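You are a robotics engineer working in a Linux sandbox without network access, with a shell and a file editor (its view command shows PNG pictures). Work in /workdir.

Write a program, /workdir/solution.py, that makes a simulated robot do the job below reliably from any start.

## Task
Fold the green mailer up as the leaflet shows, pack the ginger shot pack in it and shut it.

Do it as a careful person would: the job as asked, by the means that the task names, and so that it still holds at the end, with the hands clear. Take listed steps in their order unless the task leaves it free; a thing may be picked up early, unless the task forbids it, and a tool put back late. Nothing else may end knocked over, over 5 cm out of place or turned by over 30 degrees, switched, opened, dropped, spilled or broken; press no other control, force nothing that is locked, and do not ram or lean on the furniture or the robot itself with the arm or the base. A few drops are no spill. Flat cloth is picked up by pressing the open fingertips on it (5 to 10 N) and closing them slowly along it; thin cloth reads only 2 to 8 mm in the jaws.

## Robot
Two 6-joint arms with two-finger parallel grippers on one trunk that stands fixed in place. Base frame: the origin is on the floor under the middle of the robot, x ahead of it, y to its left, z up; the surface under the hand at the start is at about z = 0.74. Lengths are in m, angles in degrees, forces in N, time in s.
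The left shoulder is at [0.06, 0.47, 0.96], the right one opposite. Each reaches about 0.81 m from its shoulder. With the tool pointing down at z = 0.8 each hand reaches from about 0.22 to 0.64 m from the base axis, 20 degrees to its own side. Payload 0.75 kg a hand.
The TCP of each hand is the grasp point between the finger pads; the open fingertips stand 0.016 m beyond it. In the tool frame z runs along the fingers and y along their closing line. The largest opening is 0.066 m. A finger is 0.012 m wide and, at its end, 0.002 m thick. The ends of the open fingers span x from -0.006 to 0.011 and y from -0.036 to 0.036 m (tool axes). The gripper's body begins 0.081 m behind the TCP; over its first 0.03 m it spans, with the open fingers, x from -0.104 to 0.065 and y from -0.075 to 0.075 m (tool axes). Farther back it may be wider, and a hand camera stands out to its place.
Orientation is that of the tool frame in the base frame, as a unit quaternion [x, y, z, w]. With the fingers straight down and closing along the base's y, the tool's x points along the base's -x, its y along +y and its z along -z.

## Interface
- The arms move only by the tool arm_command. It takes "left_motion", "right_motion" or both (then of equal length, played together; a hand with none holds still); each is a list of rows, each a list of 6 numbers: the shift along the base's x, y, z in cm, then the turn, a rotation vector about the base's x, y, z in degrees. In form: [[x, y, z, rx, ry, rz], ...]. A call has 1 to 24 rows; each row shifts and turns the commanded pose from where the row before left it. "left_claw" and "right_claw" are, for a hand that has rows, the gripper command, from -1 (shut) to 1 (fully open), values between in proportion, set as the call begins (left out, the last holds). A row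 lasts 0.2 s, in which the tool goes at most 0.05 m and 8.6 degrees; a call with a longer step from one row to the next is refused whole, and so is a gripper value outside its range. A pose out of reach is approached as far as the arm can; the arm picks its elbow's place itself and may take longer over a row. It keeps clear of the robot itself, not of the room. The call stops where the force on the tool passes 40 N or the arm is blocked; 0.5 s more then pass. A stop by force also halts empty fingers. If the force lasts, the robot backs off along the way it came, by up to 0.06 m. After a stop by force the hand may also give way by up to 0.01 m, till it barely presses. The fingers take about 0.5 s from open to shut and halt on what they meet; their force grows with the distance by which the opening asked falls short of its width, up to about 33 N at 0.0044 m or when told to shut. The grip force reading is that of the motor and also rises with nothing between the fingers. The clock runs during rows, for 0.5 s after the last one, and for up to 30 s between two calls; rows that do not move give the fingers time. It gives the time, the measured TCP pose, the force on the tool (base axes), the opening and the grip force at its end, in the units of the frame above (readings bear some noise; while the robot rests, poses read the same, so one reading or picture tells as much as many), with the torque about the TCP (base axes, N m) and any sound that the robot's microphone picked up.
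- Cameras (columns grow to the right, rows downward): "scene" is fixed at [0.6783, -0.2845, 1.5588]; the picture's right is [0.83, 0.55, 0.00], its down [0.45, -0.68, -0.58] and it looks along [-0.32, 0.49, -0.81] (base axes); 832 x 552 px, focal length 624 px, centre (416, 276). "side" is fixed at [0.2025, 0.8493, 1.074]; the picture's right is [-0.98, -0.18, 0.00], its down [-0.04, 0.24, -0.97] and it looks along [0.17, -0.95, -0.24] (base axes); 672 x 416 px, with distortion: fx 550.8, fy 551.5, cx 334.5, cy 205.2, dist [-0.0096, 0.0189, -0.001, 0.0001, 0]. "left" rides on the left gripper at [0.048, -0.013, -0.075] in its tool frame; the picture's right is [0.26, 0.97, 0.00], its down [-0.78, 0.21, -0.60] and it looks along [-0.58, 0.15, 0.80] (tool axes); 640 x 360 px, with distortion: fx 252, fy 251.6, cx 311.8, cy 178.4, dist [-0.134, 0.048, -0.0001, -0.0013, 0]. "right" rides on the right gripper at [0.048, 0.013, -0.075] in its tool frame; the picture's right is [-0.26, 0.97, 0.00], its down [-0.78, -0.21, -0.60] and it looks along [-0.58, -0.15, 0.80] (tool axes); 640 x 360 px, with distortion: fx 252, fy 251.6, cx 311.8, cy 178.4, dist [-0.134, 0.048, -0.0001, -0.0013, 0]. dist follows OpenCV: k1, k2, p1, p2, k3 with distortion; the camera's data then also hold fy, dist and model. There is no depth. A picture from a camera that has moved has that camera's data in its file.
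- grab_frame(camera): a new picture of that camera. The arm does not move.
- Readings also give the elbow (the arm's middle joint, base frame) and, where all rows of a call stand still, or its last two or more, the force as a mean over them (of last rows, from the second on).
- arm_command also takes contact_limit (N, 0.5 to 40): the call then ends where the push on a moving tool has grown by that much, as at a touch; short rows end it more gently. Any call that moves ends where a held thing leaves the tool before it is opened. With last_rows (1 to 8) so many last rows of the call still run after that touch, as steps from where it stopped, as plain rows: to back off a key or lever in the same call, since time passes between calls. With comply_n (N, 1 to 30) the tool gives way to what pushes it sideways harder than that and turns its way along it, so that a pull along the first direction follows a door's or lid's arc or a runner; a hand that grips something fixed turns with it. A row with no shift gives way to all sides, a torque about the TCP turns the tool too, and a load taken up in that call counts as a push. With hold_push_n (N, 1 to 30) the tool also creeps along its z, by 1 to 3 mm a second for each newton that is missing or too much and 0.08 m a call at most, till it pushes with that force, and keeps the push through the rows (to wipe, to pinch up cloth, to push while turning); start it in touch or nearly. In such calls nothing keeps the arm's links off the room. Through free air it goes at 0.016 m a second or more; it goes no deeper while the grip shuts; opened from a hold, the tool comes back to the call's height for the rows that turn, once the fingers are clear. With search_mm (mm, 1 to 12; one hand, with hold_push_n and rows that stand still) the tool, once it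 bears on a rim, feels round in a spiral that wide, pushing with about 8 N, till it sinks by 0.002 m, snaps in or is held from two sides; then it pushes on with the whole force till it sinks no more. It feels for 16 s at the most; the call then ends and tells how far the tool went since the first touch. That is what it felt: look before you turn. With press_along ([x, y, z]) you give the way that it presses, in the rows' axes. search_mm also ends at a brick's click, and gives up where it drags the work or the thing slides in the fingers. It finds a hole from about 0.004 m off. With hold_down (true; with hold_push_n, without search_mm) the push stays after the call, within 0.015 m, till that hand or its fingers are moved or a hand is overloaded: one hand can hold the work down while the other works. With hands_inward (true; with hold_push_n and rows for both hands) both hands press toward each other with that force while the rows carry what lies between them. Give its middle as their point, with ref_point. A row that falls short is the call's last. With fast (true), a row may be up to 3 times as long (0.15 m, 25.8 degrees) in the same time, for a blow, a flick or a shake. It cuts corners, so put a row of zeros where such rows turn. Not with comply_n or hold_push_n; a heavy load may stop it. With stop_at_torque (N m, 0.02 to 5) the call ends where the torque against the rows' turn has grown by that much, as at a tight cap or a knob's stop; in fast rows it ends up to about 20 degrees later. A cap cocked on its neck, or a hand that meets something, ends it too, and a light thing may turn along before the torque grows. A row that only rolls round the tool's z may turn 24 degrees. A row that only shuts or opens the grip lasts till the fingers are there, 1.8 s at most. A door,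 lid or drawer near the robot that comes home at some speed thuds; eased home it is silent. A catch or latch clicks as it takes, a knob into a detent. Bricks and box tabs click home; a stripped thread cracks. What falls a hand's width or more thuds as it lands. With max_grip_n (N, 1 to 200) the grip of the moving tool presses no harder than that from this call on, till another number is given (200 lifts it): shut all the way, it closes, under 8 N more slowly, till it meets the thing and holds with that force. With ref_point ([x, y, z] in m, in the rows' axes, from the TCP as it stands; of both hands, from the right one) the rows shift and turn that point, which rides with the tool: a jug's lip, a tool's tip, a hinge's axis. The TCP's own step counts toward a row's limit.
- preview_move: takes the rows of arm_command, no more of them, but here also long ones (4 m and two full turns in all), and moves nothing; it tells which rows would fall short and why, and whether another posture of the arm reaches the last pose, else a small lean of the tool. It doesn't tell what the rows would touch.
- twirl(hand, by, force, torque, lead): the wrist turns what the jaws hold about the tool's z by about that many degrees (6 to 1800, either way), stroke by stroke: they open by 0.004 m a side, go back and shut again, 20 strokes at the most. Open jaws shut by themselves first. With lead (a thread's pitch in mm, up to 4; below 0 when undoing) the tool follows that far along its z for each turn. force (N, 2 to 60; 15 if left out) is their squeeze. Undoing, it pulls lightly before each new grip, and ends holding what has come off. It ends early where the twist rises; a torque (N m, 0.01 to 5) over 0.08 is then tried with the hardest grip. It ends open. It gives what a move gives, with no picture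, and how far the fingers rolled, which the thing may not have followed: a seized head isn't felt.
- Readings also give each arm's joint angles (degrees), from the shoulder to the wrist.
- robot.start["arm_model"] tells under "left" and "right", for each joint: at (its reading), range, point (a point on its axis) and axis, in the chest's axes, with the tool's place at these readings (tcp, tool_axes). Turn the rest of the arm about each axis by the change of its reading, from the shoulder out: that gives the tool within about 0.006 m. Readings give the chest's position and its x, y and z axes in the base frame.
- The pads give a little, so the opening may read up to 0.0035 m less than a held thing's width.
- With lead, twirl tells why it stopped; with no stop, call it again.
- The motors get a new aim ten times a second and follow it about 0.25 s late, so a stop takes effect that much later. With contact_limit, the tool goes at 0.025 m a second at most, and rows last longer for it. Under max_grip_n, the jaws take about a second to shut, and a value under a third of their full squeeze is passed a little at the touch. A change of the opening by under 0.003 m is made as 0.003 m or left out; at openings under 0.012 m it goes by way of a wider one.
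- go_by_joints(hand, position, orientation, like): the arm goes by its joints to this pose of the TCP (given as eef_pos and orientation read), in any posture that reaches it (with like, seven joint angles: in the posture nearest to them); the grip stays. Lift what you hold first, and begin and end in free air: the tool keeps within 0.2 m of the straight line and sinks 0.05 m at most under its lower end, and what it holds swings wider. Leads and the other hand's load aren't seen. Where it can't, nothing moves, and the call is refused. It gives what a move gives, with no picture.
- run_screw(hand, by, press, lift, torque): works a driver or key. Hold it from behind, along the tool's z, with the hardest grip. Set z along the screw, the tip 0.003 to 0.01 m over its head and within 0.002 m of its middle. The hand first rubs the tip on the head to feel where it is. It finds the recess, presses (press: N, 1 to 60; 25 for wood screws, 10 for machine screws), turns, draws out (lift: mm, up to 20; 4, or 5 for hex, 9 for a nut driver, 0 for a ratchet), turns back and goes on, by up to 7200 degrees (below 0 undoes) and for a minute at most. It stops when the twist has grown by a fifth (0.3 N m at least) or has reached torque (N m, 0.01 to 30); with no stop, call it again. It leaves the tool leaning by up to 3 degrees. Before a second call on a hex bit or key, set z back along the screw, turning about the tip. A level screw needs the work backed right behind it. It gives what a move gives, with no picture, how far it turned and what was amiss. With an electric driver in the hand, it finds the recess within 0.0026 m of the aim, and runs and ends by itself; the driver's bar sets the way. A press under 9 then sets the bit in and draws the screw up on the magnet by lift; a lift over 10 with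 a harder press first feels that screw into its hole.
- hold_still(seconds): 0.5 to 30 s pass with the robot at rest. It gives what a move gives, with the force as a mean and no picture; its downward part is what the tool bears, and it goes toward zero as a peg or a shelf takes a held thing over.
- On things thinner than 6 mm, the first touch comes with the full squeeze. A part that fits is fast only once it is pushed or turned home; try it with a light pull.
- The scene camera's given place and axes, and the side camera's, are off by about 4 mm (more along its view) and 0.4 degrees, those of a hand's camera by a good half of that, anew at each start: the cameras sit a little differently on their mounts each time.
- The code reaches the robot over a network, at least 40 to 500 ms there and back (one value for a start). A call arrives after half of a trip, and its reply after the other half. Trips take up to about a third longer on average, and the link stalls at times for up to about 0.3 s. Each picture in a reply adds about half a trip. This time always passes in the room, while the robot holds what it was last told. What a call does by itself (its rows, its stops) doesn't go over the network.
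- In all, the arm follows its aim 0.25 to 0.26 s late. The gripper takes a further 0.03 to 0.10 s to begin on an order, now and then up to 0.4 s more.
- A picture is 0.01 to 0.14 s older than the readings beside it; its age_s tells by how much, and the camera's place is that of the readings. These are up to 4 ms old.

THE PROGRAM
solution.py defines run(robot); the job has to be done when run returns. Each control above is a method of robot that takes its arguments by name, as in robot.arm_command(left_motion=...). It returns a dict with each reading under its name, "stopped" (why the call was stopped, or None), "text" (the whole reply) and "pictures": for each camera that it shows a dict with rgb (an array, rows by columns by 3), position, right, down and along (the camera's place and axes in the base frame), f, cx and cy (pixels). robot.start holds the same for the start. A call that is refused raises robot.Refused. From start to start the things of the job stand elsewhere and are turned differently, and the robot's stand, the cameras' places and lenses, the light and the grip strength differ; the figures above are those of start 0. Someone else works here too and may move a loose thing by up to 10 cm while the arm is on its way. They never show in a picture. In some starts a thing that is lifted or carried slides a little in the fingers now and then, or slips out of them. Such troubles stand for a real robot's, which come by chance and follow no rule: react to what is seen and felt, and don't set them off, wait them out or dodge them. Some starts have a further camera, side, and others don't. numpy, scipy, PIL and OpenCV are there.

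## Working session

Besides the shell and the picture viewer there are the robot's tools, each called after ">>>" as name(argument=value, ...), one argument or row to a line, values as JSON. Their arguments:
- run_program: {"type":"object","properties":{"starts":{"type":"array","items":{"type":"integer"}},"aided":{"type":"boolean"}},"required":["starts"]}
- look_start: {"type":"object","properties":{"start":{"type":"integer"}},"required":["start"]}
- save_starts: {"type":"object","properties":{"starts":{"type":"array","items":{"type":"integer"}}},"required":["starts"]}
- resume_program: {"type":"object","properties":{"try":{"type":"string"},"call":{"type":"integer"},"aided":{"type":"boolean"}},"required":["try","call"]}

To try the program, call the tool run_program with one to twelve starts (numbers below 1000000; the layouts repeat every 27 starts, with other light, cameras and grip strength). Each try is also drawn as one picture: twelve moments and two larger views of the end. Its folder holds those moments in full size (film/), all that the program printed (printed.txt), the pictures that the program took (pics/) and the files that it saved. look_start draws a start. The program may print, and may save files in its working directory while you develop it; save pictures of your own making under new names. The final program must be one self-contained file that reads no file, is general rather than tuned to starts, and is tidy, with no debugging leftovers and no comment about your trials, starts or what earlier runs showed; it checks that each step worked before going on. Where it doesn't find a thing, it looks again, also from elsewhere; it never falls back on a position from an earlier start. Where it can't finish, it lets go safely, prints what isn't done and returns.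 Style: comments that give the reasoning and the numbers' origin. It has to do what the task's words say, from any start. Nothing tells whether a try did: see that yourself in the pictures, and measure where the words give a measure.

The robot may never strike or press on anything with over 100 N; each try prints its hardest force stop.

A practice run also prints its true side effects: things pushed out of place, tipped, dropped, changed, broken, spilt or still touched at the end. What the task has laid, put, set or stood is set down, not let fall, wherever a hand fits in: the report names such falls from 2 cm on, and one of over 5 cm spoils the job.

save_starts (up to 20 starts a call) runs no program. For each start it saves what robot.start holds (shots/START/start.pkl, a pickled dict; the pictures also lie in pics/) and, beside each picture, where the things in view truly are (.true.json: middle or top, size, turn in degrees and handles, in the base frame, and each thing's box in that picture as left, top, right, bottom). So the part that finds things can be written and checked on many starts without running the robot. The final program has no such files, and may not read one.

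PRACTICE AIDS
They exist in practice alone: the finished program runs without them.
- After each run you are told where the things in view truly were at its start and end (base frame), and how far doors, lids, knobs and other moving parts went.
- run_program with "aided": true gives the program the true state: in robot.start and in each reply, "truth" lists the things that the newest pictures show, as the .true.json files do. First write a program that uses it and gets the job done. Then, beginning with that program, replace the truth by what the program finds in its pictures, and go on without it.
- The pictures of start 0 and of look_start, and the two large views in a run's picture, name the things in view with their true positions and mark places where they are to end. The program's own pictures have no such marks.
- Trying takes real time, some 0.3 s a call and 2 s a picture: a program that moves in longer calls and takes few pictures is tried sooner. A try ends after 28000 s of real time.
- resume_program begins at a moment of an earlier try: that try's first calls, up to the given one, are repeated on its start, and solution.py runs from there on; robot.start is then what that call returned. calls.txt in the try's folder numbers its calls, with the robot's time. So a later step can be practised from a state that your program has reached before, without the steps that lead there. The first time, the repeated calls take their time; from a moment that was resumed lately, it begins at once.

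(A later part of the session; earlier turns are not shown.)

```bash
cd /workdir; sed -n 1,300p src/p6_folds.py
```

```text
# ---------------------------------------------------------------- folding
#
# What the numbers rest on: a crease yields at about 12 degrees under 1 N m for each metre of its
# length, and keeps half of the angle it was taken to, or 0.6 of it if held there for 5 s. So a
# wall that is to stand at 85 degrees is taken to 145. That moment would slide or tip the light
# mailer, so the other hand always holds it.

class Edge:
    """A point on a flat panel's edge, which a finger takes up round the crease."""

    def __init__(self, work, hand, crease, outward, point, inward, force):
        self.work, self.hand = work, hand
        self.crease, self.point = vec(*crease, CARD / 2), vec(*point, 0)
        self.outward, self.inward = heading(outward), heading(inward)
        self.force = force      # what bends the crease from this point

    def turned(self, angle, point):
        turn = expm(np.cross(self.outward, UP) * rad(angle))
        return self.crease + turn @ (point - self.crease), turn

    def finger(self, R, opening):
        """The tip's corners of the finger that has the edge on its inner side."""
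        return tip_corners(opening, (1 if R[:, 1] @ self.inward < 0 else -1) if opening else 0)

    def catch(self, R, push):
        """Set an open finger on the table and its pad against the edge. Gives the touch and the pad's point."""
        work, hand, inward = self.work, self.hand, self.inward
        corners = self.finger(R, FULL)
        pad = leading(R, inward, corners)
        edge = self.point + UP * ((R @ pad)[2] - (corners @ R.T)[:, 2].min())

        def at(before, height, force=NO_FORCE):
            return work.at(hand, edge - inward * before + UP * height, R, pad, force)

        work.move(hand, at(22, 45), step=28, turn=7, opening=FULL)
        work.move(hand, at(20, 15))
        work.move(hand, at(14, 5), step=5)
        work.move(hand, at(9, 0, -6 * UP), step=4)
        work.move(hand, at(0, 0, 3 * inward - 6 * UP), at(0, 0, max(push, 10) * inward - 5 * UP), step=3)
        return edge + inward * np.clip((work.where(hand, pad) - edge) @ inward, -3, 1), pad

    def lift(self, R, top, push, follow):
        """Raise the edge by the pad's friction, so that the crease keeps a gap to get a finger into."""
        edge, pad = self.catch(R, push)

        def at(angle, share=1, gap=0):
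            point, turn = self.turned(angle, edge + self.outward * gap)
            force = turn @ (self.inward * push + UP * self.force * min(1, angle / 15)) * share
            return self.work.at(self.hand, point, expm(np.cross(self.outward, UP) * rad(angle * follow)) @ R, pad, force)

        self.work.move(self.hand, *map(at, np.linspace(0, top, 9)[1:]), step=8)
        self.work.move(self.hand, at(top * 0.9, 0, 2), at(top * 0.6, 0, 6), at(top * 0.3, 0, 10))

    def use(self, opening, table):
        """How the finger lies under the panel. Rows: angle, the tool's leans and heading, depth, offset."""
        self.opening, self.table = opening, table

    def under(self, angle, share=0, gap=0):
        *lean, depth, offset = lookup(angle, self.table)
        R, corners = tool(*lean), self.finger(tool(*lean), self.opening)
        facing = -self.outward * np.sin(rad(max(angle, 60))) + UP * min(np.cos(rad(angle)), 0)
        pad = leading(R, facing, corners)
        point, turn = self.turned(angle, self.point + self.outward * gap + np.cross(UP, self.outward) * offset)
        # The edge rides on the finger's face while that is steeper than the panel, else the tip bears.
        slope = deg(np.arccos(-R[:, 2] @ self.outward)) + (0 if self.opening else 21)
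        steeper = rad(max(angle, slope))
        point = point - depth * (self.outward * np.cos(steeper) + UP * np.sin(steeper))
        point[2] = max(point[2], 1 + (R @ pad)[2] - (tip_corners(self.opening) @ R.T)[:, 2].min())
        force = turn @ (UP + self.inward * np.tan(rad(np.clip(slope - angle, 0, 50)))) * self.force * share
        return self.work.at(self.hand, point, R, pad, force)

    def get_under(self, angle):
        work, hand, beside = self.work, self.hand, self.under(angle, gap=12)
        work.move(hand, beside._replace(p=beside.p + UP * 30), step=28, turn=7, opening=self.opening)
        work.move(hand, beside, step=8)
        work.move(hand, self.under(angle), self.under(angle, 0.6), step=4)

    def sweep(self, angles, share=0, gap=0, step=10):
        way = [angle for a, b in zip(angles, angles[1:]) for angle in np.linspace(a, b, int(abs(b - a) / 8) + 2)[1:]]
        self.work.move(self.hand, *(self.under(angle, share, gap) for angle in way), step=step, touching=True)


class Folder(Preparer):
    """The folds, one method for each."""

    def hover(self, hand, pose, opening):
        """Go to a pose just short of the work and look, since the mailer may have been moved meanwhile."""
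        before = self.mailer.pose
        self.enter(hand, pose(), opening=opening)
        self.look()
        if norm(self.mailer.pose - before) > 15:
            raise Trouble("the mailer has been moved")

    def hold_down(self, hand, x, y, R, force, opening=0):
        """Press a panel that stays flat onto the table."""
        lowest = leading(R, -UP, tip_corners(opening))

        def at(z, push=0):
            return self.at(hand, (x, y, z), R, lowest, -UP * push)

        self.hover(hand, lambda: at(80), opening)
        self.move(hand, at(60), at(20))
        self.move(hand, at(7), step=6)
        self.move(hand, at(3, force), step=3)

    def lift_off(self, hand, shift=(0, 10, 80)):
        self.move(hand, self.now(hand, UP * 10), self.now(hand, shift))

    def raise_edge(self, name, edge, R, top, push, follow, least):
        """Lift a flat panel till it stays up by the least angle; each new try presses harder."""
        for extra in (0, 3, 6, 3):
            if self.mailer[name] >= least:
                return
            edge.lift(R, top, push + extra, follow)
            self.expect(name, least, 6)
            self.move(edge.hand, self.now(edge.hand, UP * 45 - edge.inward * 15))
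            self.look()
        if self.mailer[name] < least:
            raise Trouble(f"the {name} wall does not come off the table")

    def fold_front(self):
        R = tool(-8, 12, 270)
        self.enter(RIGHT, self.at(RIGHT, (-110, 75, 80), R), opening=FULL)
        self.hold_down(LEFT, 27, -8, tool(27, 24, 225), 22)
        self.lean(LEFT, (-6, 0, -22))
        self.look()
        edge = Edge(self, RIGHT, (-WALL_X, 0), 180, (-100.3, 30), 0, 4)
        self.raise_edge("front", edge, R, 38, 13, 0, least=4.5)
        self.lean(LEFT, (-3, 0, -20))
        edge.use(26, [(20, -20, 14, 270, 7, 0), (45, -20, 14, 270, 8, 0), (80, -18, 16, 270, 12, 0),
                      (110, -18, 18, 270, 10, 0), (150, -18, 20, 270, 9, 0)])
        edge.get_under(self.mailer["front"])
        edge.sweep([self.mailer["front"], 143], share=1)
        self.expect("front", 80, 15)
        self.wait(8)
        edge.sweep([143, 100], step=15)
        edge.sweep([100, 80], gap=4)
        self.move(RIGHT, self.now(RIGHT, (-5, 20, 45)))
        self.lift_off(LEFT, (30, 40, 80))

    def start_back(self):
        """Back wall and lid rise as one. They are taken by a wing's corner, which the left hand reaches."""
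        R = tool(0, 18, 118)
        self.enter(LEFT, self.at(LEFT, (170, 170, 120), R), opening=FULL)
        self.hold_down(RIGHT, -22, 15, tool(4, 16, 270), 15, opening=FULL)
        self.look()
        edge = Edge(self, LEFT, (WALL_X, 0), 0, (189, 93), 195, 1.8)
        self.raise_edge("back", edge, R, 30, 5, 0.55, least=1.5)
        edge.use(FULL, [(45, 0, 18, 118, 17, 0), (90, 5, 18, 92, 17, 0)])
        edge.get_under(self.mailer["back"])
        edge.sweep([self.mailer["back"], 88], share=1)
        self.expect("back", 36, 12)
        self.expect("lid", 1, 3)
        self.expect("left wing", 1, 3)
        edge.sweep([88, 60], gap=2)
        edge.sweep([60, 40], gap=12)
        self.move(LEFT, self.now(LEFT, (0, 60, 10)))
        self.lift_off(RIGHT)

    def fold_back(self):
        """Push the lid over from behind; past 126 degrees the tip slides down to spare the lid's crease."""
        self.hold_down(RIGHT, -10, 165, tool(0, 25, 110), 18)
        self.look()
        edge, angle = Edge(self, LEFT, (WALL_X, 0), 0, (244, 40), 180, 1.2), self.mailer["back"]
        edge.use(0, [(40, 12, 18, 150, 17, 0), (70, 24, 14, 170, 17, 0), (95, 28, 12, 180, 20, -25),
                     (126, 16, 12, 180, 25, -35), (131, 16, 12, 180, 95, -35), (136, 16, 12, 180, 152, -30),
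                     (170, 8, 12, 180, 152, -30)])
        beside = edge.under(angle, gap=25)
        self.enter(LEFT, beside._replace(p=beside.p + self.mailer.axes @ vec(0, 110, 40)), opening=0)
        edge.get_under(angle)
        edge.sweep([angle, 126, 131, 136, 152], share=1)
        self.expect("back", 84, 15)
        self.wait(8)
        edge.sweep([152, 136], step=15)
        self.move(LEFT, *(self.at(LEFT, point, tool(*lean, 180)) for point, lean in (
            ((50, 15, 40), (28, 10)), ((75, 25, 50), (32, 10)), ((115, 60, 70), (28, 15)), ((90, 190, 110), (10, 15)))))
        self.lift_off(RIGHT)
        for hand in SIDE:
            self.expect(hand + " back ear", -3, 3)

    def pinch_front(self, hand, y, R):
        """Take the front wall between the fingers, low down. Gives that pose for any place of the mailer."""
        def at(z, x=-WALL_X, frame=None):
            return self.at(hand, (x, y, z), R, frame=frame)

        self.hover(hand, lambda: at(85, -58), 40)
        self.move(hand, at(70, -58), at(16, -56))
        self.move(hand, at(16), opening=0, still=3, touching=True)
        if not 0.5 < self.arms[hand].opening < 8:
            raise Trouble("the front wall is not between the fingers")
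        self.expect("front", 89, 3)
        return lambda pose: at(16, frame=self.mailer.at(pose))

    def release_front(self, hand):
        self.lean(hand, NO_FORCE)
        self.grip(hand, 40)
        self.lift_off(hand, (-8, 20, 75))

    def carry(self, goal):
        """Slide the mailer along by its front wall. Close beside a side wall the fingers need more lean."""
        y, R = (44, tool(0, 20, 270)) if self.mailer["right outer"] > 45 else (25, tool(0, 12, 270))
        ends = [self.mailer, self.mailer.at(goal)]
        hand = RIGHT if self.reaches(RIGHT, [self.at(RIGHT, (-WALL_X, y, 16), R, frame=end) for end in ends], 10) else LEFT
        front = self.mailer["front"]
        pinched = self.pinch_front(hand, y, R)
        way = between(self.mailer.pose, goal, (12, 12, 4))
        self.mailer = self.mailer.at(goal)
        self.move(hand, *map(pinched, way), touching=True)
        self.release_front(hand)
        self.expect("front", front, 4)

    def push_ear(self, hand, wall, table, first, last, hold):
        """Take an ear round with the shut fingers. Rows: angle, the tool's leans and heading, radius, height."""
        end = 1 if wall == "back" else -1
        flanks = np.array([[x, y, -d] for d in range(0, 44, 2) for x in (-4.5 - TAPER * d, 4.5 + 0.34 * d)
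                           for y in (-2.5 - TAPER * d, 2.5 + TAPER * d)])

        def at(angle, gap=0, push=0):
            *lean, radius, z = lookup(angle, table)
            R, along, normal = tool(*lean), heading(90 + end * angle), heading(90 + end * (angle + 90))
            crease = vec((WALL_X + z / np.tan(rad(self.mailer[wall]))) * end, 85, z)
            # Of the fingers' flanks, what lies within the ear's outline touches first.
            points = flanks @ R.T
            out = points @ along + radius
            points = points[(points[:, 2] + z < np.interp(out, [24, 47.6], [45, 29])) & (out < 50)]
            return self.at(hand, crease + along * radius - normal * (1.5 + (points @ normal).max() + gap), R,
                           force=normal * push)

        beside = at(first, gap=9)
        self.move(hand, beside._replace(p=beside.p + self.mailer.axes @ vec(0, 20 * SIDE[hand], 45)), step=28, turn=7)
        self.move(hand, beside)
        self.move(hand, *(at(angle, push=1.5) for angle in np.arange(last, first, -6)[::-1]), step=8)
        self.expect(f"{hand} {wall} ear", last * (0.58 if hold else 0.45), 20)
        if hold:
            self.wait(hold)
        self.move(hand, *map(at, np.linspace(last, last * 0.55, 5)[1:-1]), at(last * 0.55, gap=4))
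        self.move(hand, self.now(hand, (-10 if hold else 0, 20, 45)))

    def fold_ears(self, hand):
        """The lid's wing stands over the back ear, so that ear is first nudged out from under it."""
        self.hold_down(OTHER[hand], -12, 120, tool(-8, 26, 170), 20)
        self.look()
        self.enter(hand, self.at(hand, (60, 175, 70), tool(0, 35, 90)), opening=0)
        self.push_ear(hand, "back", [(0, 0, 35, 90, 41, 13), (50, 0, 35, 90, 41, 18)], -3, 50, 0)
        self.move(hand, self.at(hand, (0, 180, 80), tool(0, 5, 60)), self.at(hand, (0, 160, 80), tool(-22, 3, 10)), step=25)
        self.push_ear(hand, "back", [(25, -29, 3, 0, 40, 15), (80, -22, 6, 0, 37, 20)], 19, 148, 5)
        self.push_ear(hand, "front", [(0, -20, 4, 20, 40, 10), (50, -16, 14, 20, 42, 11), (70, -10, 20, 20, 42, 12),
                                      (98, -10, 20, 20, 31, 14), (150, -12, 12, 15, 35, 17)], -2, 148, 5)
        self.expect("front", self.mailer["front"] - 3, 5)
        self.expect("back", self.mailer["back"] - 2, 4)
        self.move(hand, self.at(hand, (-20, 170, 80), tool(0, 10, 60)), step=25)
        self.lift_off(OTHER[hand])

    def square_back(self, hand):
        """Push the lid upright again: with the back wall leaning, its ears stand too high for the side walls."""
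        R = tool(2, 48, 180)
        self.enter(hand, self.at(hand, (20, 190, 110), R), self.at(hand, (95, 150, 110), R),
                   self.at(hand, (95, 100, 105), R), opening=0)
        self.move(hand, self.at(hand, (52, 100, 105), R), step=8, touching=True)
        self.move(hand, self.at(hand, (85, 100, 105), R), self.at(hand, (85, 170, 105), R))
        self.expect("back", 85, 4)
        self.leave(hand)

    def curl_side(self, hand):
        """Take the flap's end up round its outermost creases by friction, to leave a gap under it."""
        R = tool(0, 10, 180)
        edge = Edge(self, hand, (0, 138), 90, (-6, 187.7), 270, 1.5)
        self.swing({hand: self.post(hand, self.at(hand, NO_FORCE, R).R)})
        point, pad = edge.catch(R, 6)

        def at(angle, push, up=edge.force, gap=0):
            p, turn = edge.turned(angle, point + edge.outward * gap)
            return self.at(hand, p, R, pad, turn @ (edge.inward * push + UP * up))

        self.move(hand, at(0, 8, -2), at(8, 7, 1), at(20, 6), at(32, 6), at(44, 6), at(56, 4), at(68, 2), step=8)
        self.expect(hand + " top", 22, 10)
        self.expect(hand + " inner", 5, 4)
        self.wait(2)
        self.move(hand, at(50, 0, 0, 2), at(25, 0, 0, 12))
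        self.move(hand, self.now(hand, (0, 10, 50)))

    def outer_pad(self, hand, opening, y, z, lean, force=(0, 0)):
        """The pad of the finger that is outside the side wall, at y and z."""
        R = tool(*lean)
        return self.at(hand, (0, y, z), R, vec(3, np.sign(R[1, 1]) * opening / 2, 16), vec(0, *force))

    def raise_side(self, hand):
        """Wedge a finger under the curled flap and take the outer wall up against the ears."""
        def at(y, z, lean_y, force=(0, 0), lean_x=0):
            return self.outer_pad(hand, FULL, y, z, (lean_x, lean_y, 180), force)

        def on(angle, push=3):
            lean_x, lean_y = lookup(angle, [(0, 0, 46), (40, 0, 44), (70, -6, 34), (100, -10, 26)])
            c, s = np.cos(rad(angle)), np.sin(rad(angle))
            return at(88.2 + 37 * c + 1.5 * s, 1.4 + 37 * s - 1.5 * c, lean_y, (-push * s, push * c), lean_x)

        # The hand only lies down as it goes in, which keeps its body off what stands farther out.
        self.enter(hand, at(205, 60, 32), at(203, 25, 32), opening=FULL)
        self.move(hand, at(198, 9, 32), step=8)
        self.move(hand, at(192, 3, 33), step=4)
```

```bash
cd /workdir; sed -n 301,480p src/p6_folds.py; cat src/p7_job.py
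```

```text
        self.move(hand, at(175, 3, 38), at(158, 3, 46, (-1, 0)), at(150, 3, 46, (-1, 0)), at(128, 5, 46, (-3, 2)), step=8)
        self.move(hand, *map(on, range(18, 91, 8)), step=8)
        self.expect(hand + " outer", 51, 14)
        self.wait(6)
        self.move(hand, on(75, 0), on(60, 0), on(45, 0))
        self.move(hand, at(137, 35, 44), at(158, 62, 44), at(215, 75, 40))

    def roll_side(self, hand):
        """Fold the inner wall over the ears with the inner finger, then close the jaws round the double wall."""
        def back_of_finger(y, z, lean_y=27, x_heading=0, force=(0, 0)):
            return self.at(hand, (0, y, z), tool(-9, lean_y, x_heading), vec(3, 26, 16), vec(0, *force))

        self.enter(hand, back_of_finger(190, 90, 18, 10), back_of_finger(190, 60, 18, 10), opening=50)
        self.move(hand, back_of_finger(165, 50, 20, 8), back_of_finger(128, 68, 25, 4))
        self.move(hand, back_of_finger(100, 79, force=(-1, 0)), back_of_finger(79, 78, force=(-2, 0)), step=8)
        self.move(hand, back_of_finger(68, 71, force=(-2, -1)), back_of_finger(59, 57, force=(-1, -2)), step=6)
        for opening, y, z, lean_y, down in ((44, 94, 28, 25, 2), (44, 92, 21, 12, 2), (36, 92, 14, 5, 2), (27, 92, 11, 2, 0)):
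            self.move(hand, self.outer_pad(hand, opening, y, z, (-9, lean_y, 0), (-1, -down)), turn=6,
                      opening=opening, still=2)

    def latch_side(self, hand):
        """Squeeze the wall's foot till the tabs have scraped over the base, then stroke them into their slots."""
        def to(opening, y, z, lean_y=0, force=(0, 0), **options):
            self.move(hand, self.outer_pad(hand, opening, y, z, (-9, lean_y, 0), force), touching=True,
                      **{"still": 3, **options})

        to(27, 91, 7, -1, step=3, still=1)
        for squeeze in (14, 200, 200):
            self.move(hand, self.outer_pad(hand, 21, 90, 7, (-9, -1, 0)), opening=0, still=5, touching=True,
                      max_grip_n=squeeze)
            to(15, 90, 10, 5, (5, 4), turn=2)
            if self.arms[hand].opening < 12:
                break
        # The wall is 10 mm thick. Squeezed thinner, its tabs stand beyond the slots.
        to(9, 89.5, 12, still=2)
        self.grip(hand, 10, max_grip_n=200)
        to(9, 90.5, 6, force=(1, -3), step=2)
        self.move(hand, self.outer_pad(hand, 30, 100, 12, (-9, 0, 0)), opening=30, still=3, step=30)
        self.move(hand, self.outer_pad(hand, 30, 100, 75, (-9, 5, 0)))
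        for name, angle, spread in (("outer", 89, 8), ("top", 82, 8), ("inner", 98, 8), ("front ear", 89, 2), ("back ear", 89, 2)):
            self.expect(f"{hand} {name}", angle, spread)
        self.expect("back", 89, 3)

    def fold_side(self, hand):
        holder = OTHER[hand]
        self.pinch_front(holder, 44, tool(0, 20, 270))
        self.lean(holder, (0, 0, -15))
        self.look()
        if self.mailer["back"] < 83:
            self.square_back(hand)
        for _ in range(3):
            if sum(self.mailer[f"{hand} {name}"] for name in ("outer", "top", "inner")) < 12:
                self.curl_side(hand)
                self.leave(hand)
                self.look()
        if self.mailer[hand + " outer"] < 35:
            self.raise_side(hand)
            self.leave(hand)
            self.look()
        if self.mailer[hand + " outer"] < 35:
            raise Trouble(f"the {hand} outer wall has not come up")
        self.roll_side(hand)
        self.latch_side(hand)
        self.release_front(holder)

    def put_pack_in(self):
        """The pack goes in tilted towards the front, since the lid stands where the gripper's body would be."""
        self.find_pack()
        grasp = self.take_pack()

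        def at(x, y, z, tilt=15, push=0):
            R = self.mailer.axes @ expm(rad([0, -tilt, 0])) @ yaw(-90) @ grasp
            return Pose(self.mailer.centre + self.mailer.axes @ vec(x, y, z) - R @ TIP, R, -UP * push)

        held = dict(carrying=True, touching=True)
        self.move(RIGHT, self.now(RIGHT, UP * 22), step=8, **held)
        self.move(RIGHT, self.now(RIGHT, UP * 50), at(-10, -185, 95), at(-10, 0, 95), step=20, **held)
        self.move(RIGHT, at(-9, 0, 52), at(-4, 0, 44), step=8, **held)
        self.move(RIGHT, at(0, 0, 31, push=3), step=4, **held)
        self.grip(RIGHT, 61, max_grip_n=200)
        self.move(RIGHT, at(-6, 0, 48), at(-16, 0, 90), at(-16, -150, 100))

    def hold_tuck(self, hand):
        """Hold the mailer by the upright tuck flap: that steadies the lid while a wing is folded."""
        R = tool(0, 22, 90)

        def at(y, z, push=0):
            return self.at(hand, (55, y, z), R, force=-UP * push)

        self.hover(hand, lambda: self.at(hand, (55, 170, 170), tool(0, 35, 90)), 33)
        self.move(hand, at(102, 175), step=25, turn=8)
        self.move(hand, at(32, 172), at(-8, 142))
        self.move(hand, at(-8, 142), opening=0, still=3, touching=True)
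        if not 0.5 < self.arms[hand].opening < 8:
            raise Trouble("the tuck flap is not between the fingers")
        self.move(hand, at(-8, 142, 15))
        self.look()

    def release_tuck(self, hand):
        R = tool(0, 22, 90)
        self.lean(hand, NO_FORCE)
        self.move(hand, self.at(hand, (55, 0, 150), R), opening=33, still=2)
        self.move(hand, self.at(hand, (55, 40, 172), R), self.at(hand, (55, 115, 180), R), step=25)

    def squeeze_wing(self, hand):
        """Push the wing round with the finger behind it, then squeeze it flat onto the lid."""
        R, crease = tool(0, 85, 90), vec(55.5, 77.2, 118)

        def at(opening, x, y, force=(0, 0)):
            return self.at(hand, crease + (x, y, 0), R, vec(3, np.sign(-R[0, 1]) * opening / 2, 16), vec(*force, 0))

        self.enter(hand, at(36, 18, 65), opening=36)
        self.move(hand, at(36, 18, 25))
        self.move(hand, at(36, -10, 27, (-2, 0)), at(36, -26, 24, (-2, -1)), at(36, -33, 12, (-1, -2)),
                  at(36, -30, 0, (0, -2)), at(36, -28, -6, (0, -2)), step=6)
        self.expect(hand + " wing", 100, 25)
        self.move(hand, at(27, -23, -10, (0, -2)), at(27, -22, -27, (0, -1)), opening=27, step=6)
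        self.move(hand, at(0, -1.5, -27), opening=0, still=3, touching=True)
        if not 4 < self.arms[hand].opening < 10:
            raise Trouble(f"the {hand} wing is not flat on the lid between the fingers")

    def release_wing(self, hand, opening):
        self.grip(hand, opening, still=2)
        self.move(hand, self.now(hand, (0, 75, 5)))

    def fold_left_wing(self):
        self.hold_tuck(RIGHT)
        self.squeeze_wing(LEFT)
        self.wait(5)
        self.release_wing(LEFT, 50)
        self.release_tuck(RIGHT)

    def shut_lid(self):
        """Fold the right wing and the tuck flap, and take the lid down with the flap still bent.

        The lid has no catch: the flap has to spring against the front wall to hold it. So the flap
        is bent no farther than it needs to get in.
        """
        self.hold_tuck(LEFT)
        self.squeeze_wing(RIGHT)
        self.lean(RIGHT, (0, 0, -6))
        self.release_tuck(LEFT)
        upright = tool(0, 22, 90)
        behind = np.sign(-upright[0, 1])

        def on_tuck(x, z, lean_x, force=(0, 0), y=-30):
            return self.at(LEFT, (55.5 + x, y, 151 + z), tool(lean_x, 22, 90), vec(3, behind * 17, 16),
                           vec(force[0], 0, force[1]))

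        self.move(LEFT, on_tuck(22, 32, -12, y=115), on_tuck(22, 27, -12), step=20, opening=34)
        self.move(LEFT, on_tuck(-10, 29, -12, (-3, 0)), on_tuck(-28, 26, -12, (-4, -2)), on_tuck(-35, 14, -8, (-2, -3)),
                  on_tuck(-31, 0, -3, (0, -5)), on_tuck(-27, -9, 0, (0, -5)), step=6)
        self.expect("tuck", 113, 8)
        self.release_wing(RIGHT, 40)
        self.look()
        # The right fingertips stand behind the back wall, in line with the push of closing. They come
        # from aslant, so that the gripper's body stays beside the mailer.
        R = tool(34, 44, 52)
        self.move(RIGHT, self.at(RIGHT, (100, 150, 90), R), self.at(RIGHT, (85, 65, 30), R), step=25, turn=8, opening=0)
        self.move(RIGHT, self.at(RIGHT, (55, 45, 22), R, leading(R, heading(180), tip_corners())), step=8, touching=True)

        def on_lid(angle, lean, finger, opening, up, out, force=(0, 0)):
            turn = expm(rad([0, -angle, 0]))
            return self.at(LEFT, vec(WALL_X, 0, 49.5) + turn @ vec(out, -30, up), expm(rad([0, -lean, 0])) @ upright,
                           vec(3, finger * behind * opening / 2, 16), -turn @ vec(force[0], 0, force[1]))

        self.move(LEFT, *(on_lid(angle, lean, 1, 34, 92, -26, (0.5, 5)) for angle, lean in (
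            (10, 3), (25, 8), (40, 13), (55, 20), (62, 25), (68, 30), (74, 35))), step=6)
        self.expect("lid", 88, 10)
        self.expect("tuck", 90, 8)
        self.move(LEFT, on_lid(76, 12, -1, 34, 76, 1.5, (2, 0)))
        for angle, push in ((82, 3), (88, 5), (91, 12)):
            self.move(LEFT, on_lid(angle, 5, -1, 45, 85, 1.5, (push, 0)), step=4, still=3, opening=45)
        self.wait(5)
        self.move(LEFT, on_lid(88, 5, -1, 45, 85, 11), on_lid(88, 5, -1, 45, 85, 70))
        self.move(RIGHT, self.at(RIGHT, (85, 65, 30), R), self.at(RIGHT, (85, 150, 90), R))


# ---------------------------------------------------------------- the job

class Job(Folder):
    """Runs the folds in the leaflet's order, each until it is seen to be done."""

    def back_off(self):
        """Let go of whatever is held, and draw both hands back along their fingers."""
        for hand, arm in self.arms.items():
            self.lean(hand, NO_FORCE)
            self.grip(hand, min(arm.opening + 25, FULL), max_grip_n=200)
            p, R, _ = self.now(hand)
            self.move(hand, Pose(p - R[:, 2] * 70 + UP * 10, R, NO_FORCE), touching=True)

    def bring(self, place):
        """Put the mailer at a working place, unless it is near enough."""
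        for _ in range(3):
            if norm(self.mailer.pose[:2] - place[:2]) < 14 and abs(self.mailer["base"] - place[2]) < 7:
                return
            if self.mailer["front"] < 60:
                self.drag_blank(place)
            else:
                self.carry(place)
                self.leave(LEFT, RIGHT)
                self.look(shift=8)
        raise Trouble("the mailer could not be slid to its place")

    def attempt(self, what, place, step, done, tries=3):
        for _ in range(tries):
            if done():
                return
            try:
                self.bring(place)
                step()
            except Trouble as trouble:
                print(f"{what}: {trouble}")
                self.back_off()
            self.leave(LEFT, RIGHT)
            self.look(shift=8)
        if not done():
            raise Trouble(f"{what} did not succeed")

    def stages(self):
        def folded(least, *names):
            return lambda: min(self.mailer[name] for name in names) >= least

        def pack_inside():
            self.find_pack()
            return norm(self.pack[:2] - self.mailer.pose[:2]) < 25

        return [
            ("folding the front wall", self.for_walls, self.fold_front, folded(72, "front")),
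            ("raising the back wall", self.for_walls, self.start_back, folded(25, "back")),
            ("folding the back wall", self.for_walls, self.fold_back, folded(74, "back")),
            ("folding the left ears", FOR_SIDES, lambda: self.fold_ears(LEFT), folded(60, "left front ear", "left back ear")),
            ("folding the right ears", FOR_SIDES, lambda: self.fold_ears(RIGHT), folded(60, "right front ear", "right back ear")),
            ("locking the right side", FOR_SIDES, lambda: self.fold_side(RIGHT), folded(75, "right outer", "right inner")),
            ("locking the left side", FOR_LID, lambda: self.fold_side(LEFT), folded(75, "left outer", "left inner")),
            ("putting the pack in", FOR_LID, self.put_pack_in, pack_inside),
            ("folding the left wing", FOR_LID, self.fold_left_wing, folded(85, "left wing")),
            ("shutting the lid", FOR_LID, self.shut_lid, folded(85, "lid")),
        ]


def run(robot):
    job = Job(robot)
    job.get_ready()
    for stage in job.stages():
        job.attempt(*stage)
```

```bash
cd /workdir; cat tools/dev.py tools/dry.py tools/vis.py tools/common.py; cat /tmp/t4.py
```

```text
"""development harness round main.py: logs, truth, dry runs, saved states"""
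import sys,pickle,time,inspect,copy,traceback,os
sys.path.insert(0,'/workdir/tools')
import main as M
from main import *
np.set_printoptions(precision=1,suppress=True,linewidth=200)
TN={'front':'front wall','back':'back wall','lid':'lid','tuck':'tuck flap'}
for w in SIDE: TN.update({w+' back ear':w+' back ear',w+' front ear':w+' front ear',w+' outer':w+' outer wall',w+' top':w+' wall top',w+' inner':w+' inner wall',w+' wing':w+' lid wing'})
SH=lambda k:k.replace('left ','L').replace('right ','R').replace('back ear','be').replace('front ear','fe')
g=lambda v:','.join(f'{x:.0f}' for x in v);f1=lambda v:','.join(f'{x:.1f}' for x in v)
def true_state(things,old):
    """best fit of the model to the truth's pivots and centres"""
    T={t['name']:t for t in things or []};m=Mailer(old.state)
    for k,v in TN.items():
        if 'green mailer '+v in T: m[k]=T['green mailer '+v]['now']
    t=T.get('green mailer')
    if t is None: return m,T
    m.state[:3]=t['centre'][0]*1000,t['centre'][1]*1000,wrap(t['yaw']+90)
    a=[(0,0)];b=[m.state[:2].copy()];R,tt=m.at((0,0,0)).frames()
    for k,v in TN.items():
        x=T.get('green mailer '+v)
        if x and 'pivot' in x:
            P=PANELS[k];pv=vec(*P.pivot,1.45)
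            if 'ear' in k or 'wing' in k: continue
            i=INDEX[k];a.append((R[i]@pv+tt[i])[:2]);b.append(np.array(x['pivot'][:2])*1000)
    a=np.array(a,float);b=np.array(b)
    if len(a)>3 and t.get('tilt',0)<2:
        a0=a-a.mean(0);b0=b-b.mean(0);th=deg(np.arctan2((a0[:,0]*b0[:,1]-a0[:,1]*b0[:,0]).sum(),(a0*b0).sum()));m.state[:3]=*(b.mean(0)-yaw(th)[:2,:2]@a.mean(0)),th
    return m,T
class Dev(M.Job):
    truth=None;n=0;verbose=1;stage='';off=np.zeros(3)
    def __init__(s,robot):
        super().__init__(robot);s.open(robot);s.true=Mailer()
    def open(s,robot):
        s.robot=robot;s.log=open('log.txt','w');s.rec=[];s.seen={};s.t0=time.time();s.T={};s.clock=0
    def __getstate__(s): return {k:v for k,v in s.__dict__.items() if k not in('robot','log','rec','views')}
    def p(s,*a): print(*a,file=s.log,flush=True)
    def tag(s):
        st=[(x.function,x.lineno) for x in inspect.stack(0) if x.filename.endswith('main.py') and x.function not in('move','move_together','play','swing','grip','lean','<lambda>','to','look','call','sweep','hover')]
        return f'{st[0][0]}:{st[0][1]}' if st else ''
    def call(s,name,**k):
        r=super().call(name,**k);s.n+=1;s.clock=r.get('clock',s.clock)
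        if name!='grab_frame': s.last=r
        if r.get('truth'):
            s.true,T=true_state(r['truth'],s.true);s.T.update(T)
        if name=='grab_frame': s.pic=r['pictures'][k['camera']]
        if r.get('heard'): s.p('  HEARD',s.n,r['heard'])
        if r.get('stopped'): s.p('  STOP',s.n,s.tag(),r['stopped'])
        for key,v in r.items():
            if any(w in key for w in('reach','clear','short')): s.p('  NOTE',s.n,key,v)
        return r
    def play(s,paths,*a,**k):
        super().play(paths,*a,**k)
        if s.verbose<1: return
        an={k:s.true[k] for k in TN};ch={k:v for k,v in an.items() if abs(v-s.seen.get(k,0))>2};s.seen.update(ch);out=[];big=False
        for h in paths:
            a=s.arms[h];e=(a.true(a.q)[0]-a.true(a.goal)[0])@s.mailer.axes*[1,SIDE[h],1];big|=norm(e)>5
            out.append(f'{h[0]}({g(s.where(h))}) e({g(e)}) w{a.opening:.0f}/{s.last[h+"_grasp_force"]:.0f}')
        d=s.diff();big|=norm(d-s.seen.get('d',0))>2;s.seen['d']=d
        s.p(' ' if ch or big else '.',s.n,s.tag(),*out,'|',g(d),*[f'{SH(k)}={v:.0f}' for k,v in ch.items()])
    def diff(s): d=s.true.pose-s.mailer.pose+s.off;return np.r_[(vec(*d[:2],0)@s.mailer.axes)[:2],wrap(d[2])]
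    def picture(s,name):
        v=super().picture(name);v.pic=s.pic;v.placed=(v.position,v.axes);return v
    def look(s,*a,**k):
        before=(Mailer(s.mailer.state),s.spread.copy());t0=time.time()
        try: super().look(*a,**k)
        finally:
            s.rec.append(dict(n=s.n,tag=s.tag(),stage=s.stage,before=before[0].state,spread=before[1],k=k,after=s.mailer.state.copy(),true=s.true.state.copy(),off=s.off,pack=s.T.get('ginger shot pack'),
                views=[dict(name=v.name,pic=v.pic,q=v.q,placed=v.placed,slack=v.slack) for v in s.views]))
            for v in s.views: del v.pic
            bad=[f'{SH(k)}={s.mailer[k]:.0f}/{s.true[k]:.0f}' for k in TN if (abs(s.mailer[k]-s.true[k])>2.5 and s.T) or before[1][INDEX[k]-1]>5]
            s.p('L',s.n,s.tag(),g(s.mailer.pose),'err',f1(s.diff()) if s.T else '',f'doubt {doubt(s.views,s.mailer):.3f}',*bad)
    def calibrate(s,leans):
        super().calibrate(leans);c=s.calibration
        s.off=c.blanks[-1]-s.true.pose if s.T else s.off
        s.p('CAL',len(c.samples),f'misfit {np.sqrt((c.misfits(c.values())**2).mean()):.2f} off',f1(s.off),*[f'\n   {h} {f1(deg(a.calibration[:6]))} m {f1(a.calibration[6:9])} b {f1(a.calibration[12:15])}' for h,a in s.arms.items()])
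        for x in c.samples:
            for k in('card','wood','yellow','pack','edges','normals','pic'): x.view.__dict__.pop(k,None) if x.view not in s.views else 0
    def packerr(s):
        t=s.T.get('ginger shot pack');return f1(np.r_[s.pack[:2]-np.array(t['centre'][:2])*1000-s.off[:2],wrap(s.pack[2]-t['yaw'],180)]) if t else ''
    def find_pack(s): super().find_pack();s.p('PACK',g(s.pack),'err',s.packerr())
    def take_pack(s): R=super().take_pack();s.p('TOOK',g(s.pack),'err',s.packerr(),f'w {s.arms[RIGHT].opening:.1f} lean {deg(np.arccos(-R[2,2])):.0f}');return R
    def parking_place(s,*a): r=super().parking_place(*a);s.p('PARK',r);return r
    def back_off(s): s.p('TROUBLE',s.n,repr(sys.exc_info()[1]));super().back_off()
    def mark(s,name):
        s.p(f'== {name} call {s.n} clock {s.clock:.0f} real {time.time()-s.t0:.0f}');pickle.dump(s,open(f'state_{name}.pkl','wb'))
    def finish(s): pickle.dump(s.rec,open('rec.pkl','wb'));s.p(f'== end call {s.n} clock {s.clock:.0f} real {time.time()-s.t0:.0f}')
def run_dev(robot,first=-1,last=99,state=None,extra=None):
    if state:
        j=pickle.load(open(state,'rb'));j.open(robot);j.views=[]
    else: j=Dev(robot)
    try:
        if state: j.look(shift=8)
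        if first<0: j.get_ready()
        for i,st in enumerate(j.stages()):
            if first<=i<=last: j.stage=st[0];j.mark(i);j.attempt(*st)
        j.mark('end')
        if extra: extra(j)
    except Exception: j.p(traceback.format_exc()[-700:])
    finally: j.finish()
"""dry run: plans every move, prints tight clearances"""
import sys,os;sys.path.insert(0,'/workdir/tools');os.chdir('/tmp')
from dev import *
import common
def boxpts(lo,hi,n=12):
    G=np.meshgrid(*[np.linspace(a,b,max(2,int((b-a)/n)+1)) for a,b in zip(lo,hi)]);return np.stack(G,-1).reshape(-1,3)
BODY=np.vstack([boxpts([-40,-77,-100],[30,77,-68]),boxpts([30,-25,-92],[63,25,-72]),boxpts([-115,-25,-140],[-40,25,-95]),boxpts([-35,-35,-230],[35,35,-100],20),boxpts([-31,-30,-68],[31,30,-50])])
def fingers(w): return np.array([[x,sg*(w/2+y),16-d] for d in(35,45,55,65) for sg in(1,-1) for x in np.linspace(-1.5-.44*d,7.5+.34*d,5) for y in(0,min(2.5+.44*d,24)/2,min(2.5+.44*d,24))])
class Fake:
    def __init__(s,st): s.start=common.start(st)
class Dry(Dev):
    show=False
    def p(s,*a): print(*a)
    def call(s,*a,**k): return {}
    def look(s,*a,**k): pass
    def find_pack(s): pass
    def play(s,paths,opening=None,**k):
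        t=s.tag();N=len(next(iter(paths.values())));s.n+=N+4
        for h in paths:
            if opening is not None: s.arms[h].opening=opening or (54 if 'take_pack' in t else 6 if 'wing' in t else 3)
        o=dict(table=999,hands=999,reach=0,wrist=999,minx=999,card=999);pts=np.vstack([f.mean(0)+(f[::2]-f.mean(0))*k for f in s.mailer.faces(UP*2000) for k in(1,.8,.6,.4,.2)]);tree=cKDTree(pts)
        for i in [*range(0,N,2),N-1]:
            P={}
            for h,a in s.arms.items():
                q=paths[h][i][0] if h in paths else a.goal;p,R=a.true(q);P[h]=np.vstack([BODY,fingers(a.opening)])@R.T+p
                if h in paths:
                    o['card']=min(o['card'],tree.query(P[h][:len(BODY)])[0].min());o['reach']=max(o['reach'],a.stretch(q));o['table']=min(o['table'],P[h][:len(BODY),2].min()-740);o['wrist']=min(o['wrist'],abs(deg(q[4])))
                    low=P[h][P[h][:,2]<840];o['minx']=min(o['minx'],low[:,0].min() if len(low) else 999)
            o['hands']=min(o['hands'],cKDTree(P[LEFT]).query(P[RIGHT])[0].min())
        bad={k:v for k,v in o.items() if s.show or (v>570 if k=='reach' else v<dict(table=15,hands=22,wrist=15,minx=190,card=10 if "shut_lid" in t or "square" in t else -8)[k])}
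        if bad: print('  ',t,*[h[0] for h in paths],*[f'{k} {v:.0f}' for k,v in bad.items()])
        for h in paths: a=s.arms[h];a.goal,a.force=paths[h][-1];a.q=a.goal
def make(st):
    j=Dry(Fake(st));T=common.truth(st);c,th=common.flat_pose(T);j.mailer=Mailer().at((*c*1000,deg(th)));t=T['ginger shot pack'];j.pack=vec(*np.array(t['centre'][:2])*1000,t['yaw'])
    M.find_pack=lambda *a:j.pack;j.picture=lambda n:None;return j
if __name__=='__main__':
    j=make(26);j.for_walls=vec(float(sys.argv[1]) if len(sys.argv)>1 else 350,80,35);j.mailer=j.mailer.at(j.for_walls);j.swing({h:j.post(h) for h in SIDE});j.pack=vec(545,-120,90)
    for what,place,step,done in j.stages():
        print('==',what,j.n)
        try: j.bring(place);step();j.leave(LEFT,RIGHT)
        except Trouble: print(traceback.format_exc()[-900:]);break
import cv2,numpy as np
import main as M
def classes(v):
    im=np.zeros((*v.card.shape,3),np.uint8);im[v.card<0]=255;im[v.wood]=(60,90,130);im[v.card>0]=(0,160,0);im[v.yellow]=(0,220,220);return im
def undist(v,pic):
    c=v.centre-v.BORDER;K=np.array([[v.f,0,c[0]],[0,pic.get('fy',v.f),c[1]],[0,0,1]]);K2=np.array([[v.f,0,v.centre[0]],[0,v.f,v.centre[1]],[0,0,1]])
    m=cv2.initUndistortRectifyMap(K,np.array(pic.get('dist',np.zeros(5)),float),None,K2,tuple(v.size.tolist()),cv2.CV_32FC1)
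    return np.clip(255*(cv2.remap(pic['rgb'],*m,cv2.INTER_LINEAR)[...,::-1]/255.)**.75,0,255).astype(np.uint8).copy()
def overlay(im,v,m,col=(255,255,0),edges=True):
    for f in m.faces(v.position):
        p,d=v.project(f)
        for a,b,ok in zip(p,np.roll(p,-1,0),np.minimum(d,np.roll(d,-1))>15):
            if ok: cv2.line(im,tuple((a*8).astype(int).tolist()),tuple((b*8).astype(int).tolist()),col,1,cv2.LINE_AA,3)
    if edges:
        for e in v.edges.round().astype(int): cv2.circle(im,tuple(e.tolist()),0,(0,0,255),-1)
    return im
def packline(im,v,pose,col=(255,0,255)):
    cs=cv2.findContours(M.pack_cover(v,pose).astype(np.uint8),cv2.RETR_LIST,cv2.CHAIN_APPROX_NONE)[0];cv2.drawContours(im,cs,-1,col,1);return im
def crop(im,v,P,w,h,pxmm):
    (u,t),z=v.project(P);k=z/v.f*pxmm;return cv2.warpAffine(im,np.array([[k,0,w/2-u*k],[0,k,h/2-t*k]]),(w,h),flags=cv2.INTER_LINEAR).copy()
def sheet(T,cols,path='/workdir/view/a.png'):
    h=max(t.shape[0] for t in T);w=max(t.shape[1] for t in T);T=[cv2.copyMakeBorder(t,0,h-t.shape[0],0,w-t.shape[1],0) for t in T]
    while len(T)%cols:T.append(T[0]*0)
    cv2.imwrite(path,np.vstack([np.hstack(T[i:i+cols]) for i in range(0,len(T),cols)]))
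def label(im,s): cv2.putText(im,str(s),(3,14),0,.5,(0,255,255));return im
import numpy as np, cv2, json, glob, pickle
def truth(s):
    T={}
    for f in glob.glob(f'/workdir/shots/{s}/pics/*.true.json'):
        for t in json.load(open(f))['things']: T.setdefault(t['name'],t)
    return T
def start(s): return pickle.load(open(f'/workdir/shots/{s}/start.pkl','rb'))
def project(cam,P):
    d=np.asarray(P,float)-np.asarray(cam['position'])
    x=d@np.asarray(cam['right']);y=d@np.asarray(cam['down']);z=d@np.asarray(cam['along'])
    x=x/z;y=y/z
    if 'dist' in cam:
        k1,k2,p1,p2,k3=cam['dist'];r2=x*x+y*y;k=1+k1*r2+k2*r2*r2+k3*r2**3
        x,y=x*k+2*p1*x*y+p2*(r2+2*x*x),y*k+p1*(r2+2*y*y)+2*p2*x*y
    return np.stack([cam['f']*x+cam['cx'],cam.get('fy',cam['f'])*y+cam['cy']],-1)
FLAT={'':(0,0),' back wall':(76.5,0),' front wall':(-76.5,0),' lid':(151.5,0),' tuck flap':(222.9,0)}
for n,sg in(('left',1),('right',-1)):
    FLAT.update({f' {n} back ear':(75.2,107.5*sg),f' {n} front ear':(-75.2,107.5*sg),f' {n} inner wall':(0,166.6*sg),f' {n} lid wing':(152.8,94.1*sg),f' {n} outer wall':(0,112.4*sg),f' {n} wall top':(0,139.8*sg)})
def flat_pose(T):
    A=[];B=[]
    for k,v in FLAT.items():
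        if 'green mailer'+k in T: A.append(np.array(v)/1000);B.append(T['green mailer'+k]['centre'][:2])
    A=np.array(A);B=np.array(B);a=A-A.mean(0);b=B-B.mean(0)
    th=np.arctan2((a[:,0]*b[:,1]-a[:,1]*b[:,0]).sum(),(a*b).sum())
    R=np.array([[np.cos(th),-np.sin(th)],[np.sin(th),np.cos(th)]])
    return B.mean(0)-R@A.mean(0),th
import sys;sys.path.insert(0,'/workdir/tools')
from dry import *
for s in range(27):
    j=make(s);print('==',s,g(j.mailer.pose),'pack',g(j.pack));st=common.start(s);j.views=[View('scene',st['pictures']['scene'])]
    try:
        frame = Mailer().at((330, 30, 0));j.swing({hand: j.at(hand, (0, 290, 215), tool(0, 15, 90), frame=frame) for hand in SIDE})
        j.swing({h:j.post(h) for h in SIDE});n=[]
        for hand in SIDE:
            P=[j.survey_pose(hand,tool(*l)) for l in FIRST_SURVEY];n.append(sum(p is not None for p in P))
            for p in filter(None,P): j.swing({hand:p})
            j.swing({hand:j.post(hand)})
        fw=vec(np.clip(j.mailer.pose[0]-20,350,380),80,35)
        if min(n)<5: print('  survey',n)
        j.clutter=lambda:cKDTree([(600,y) for y in range(-400,200,5)])
        pl=j.parking_place(j.work_area(fw))
        if pl is not None: j.park_pack(pl);j.pack=pl
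        j.drag_blank(fw);print('  grasp',next(j.pack_grasps(j.pack),None) is not None)
    except Trouble: print(traceback.format_exc()[-300:])
```

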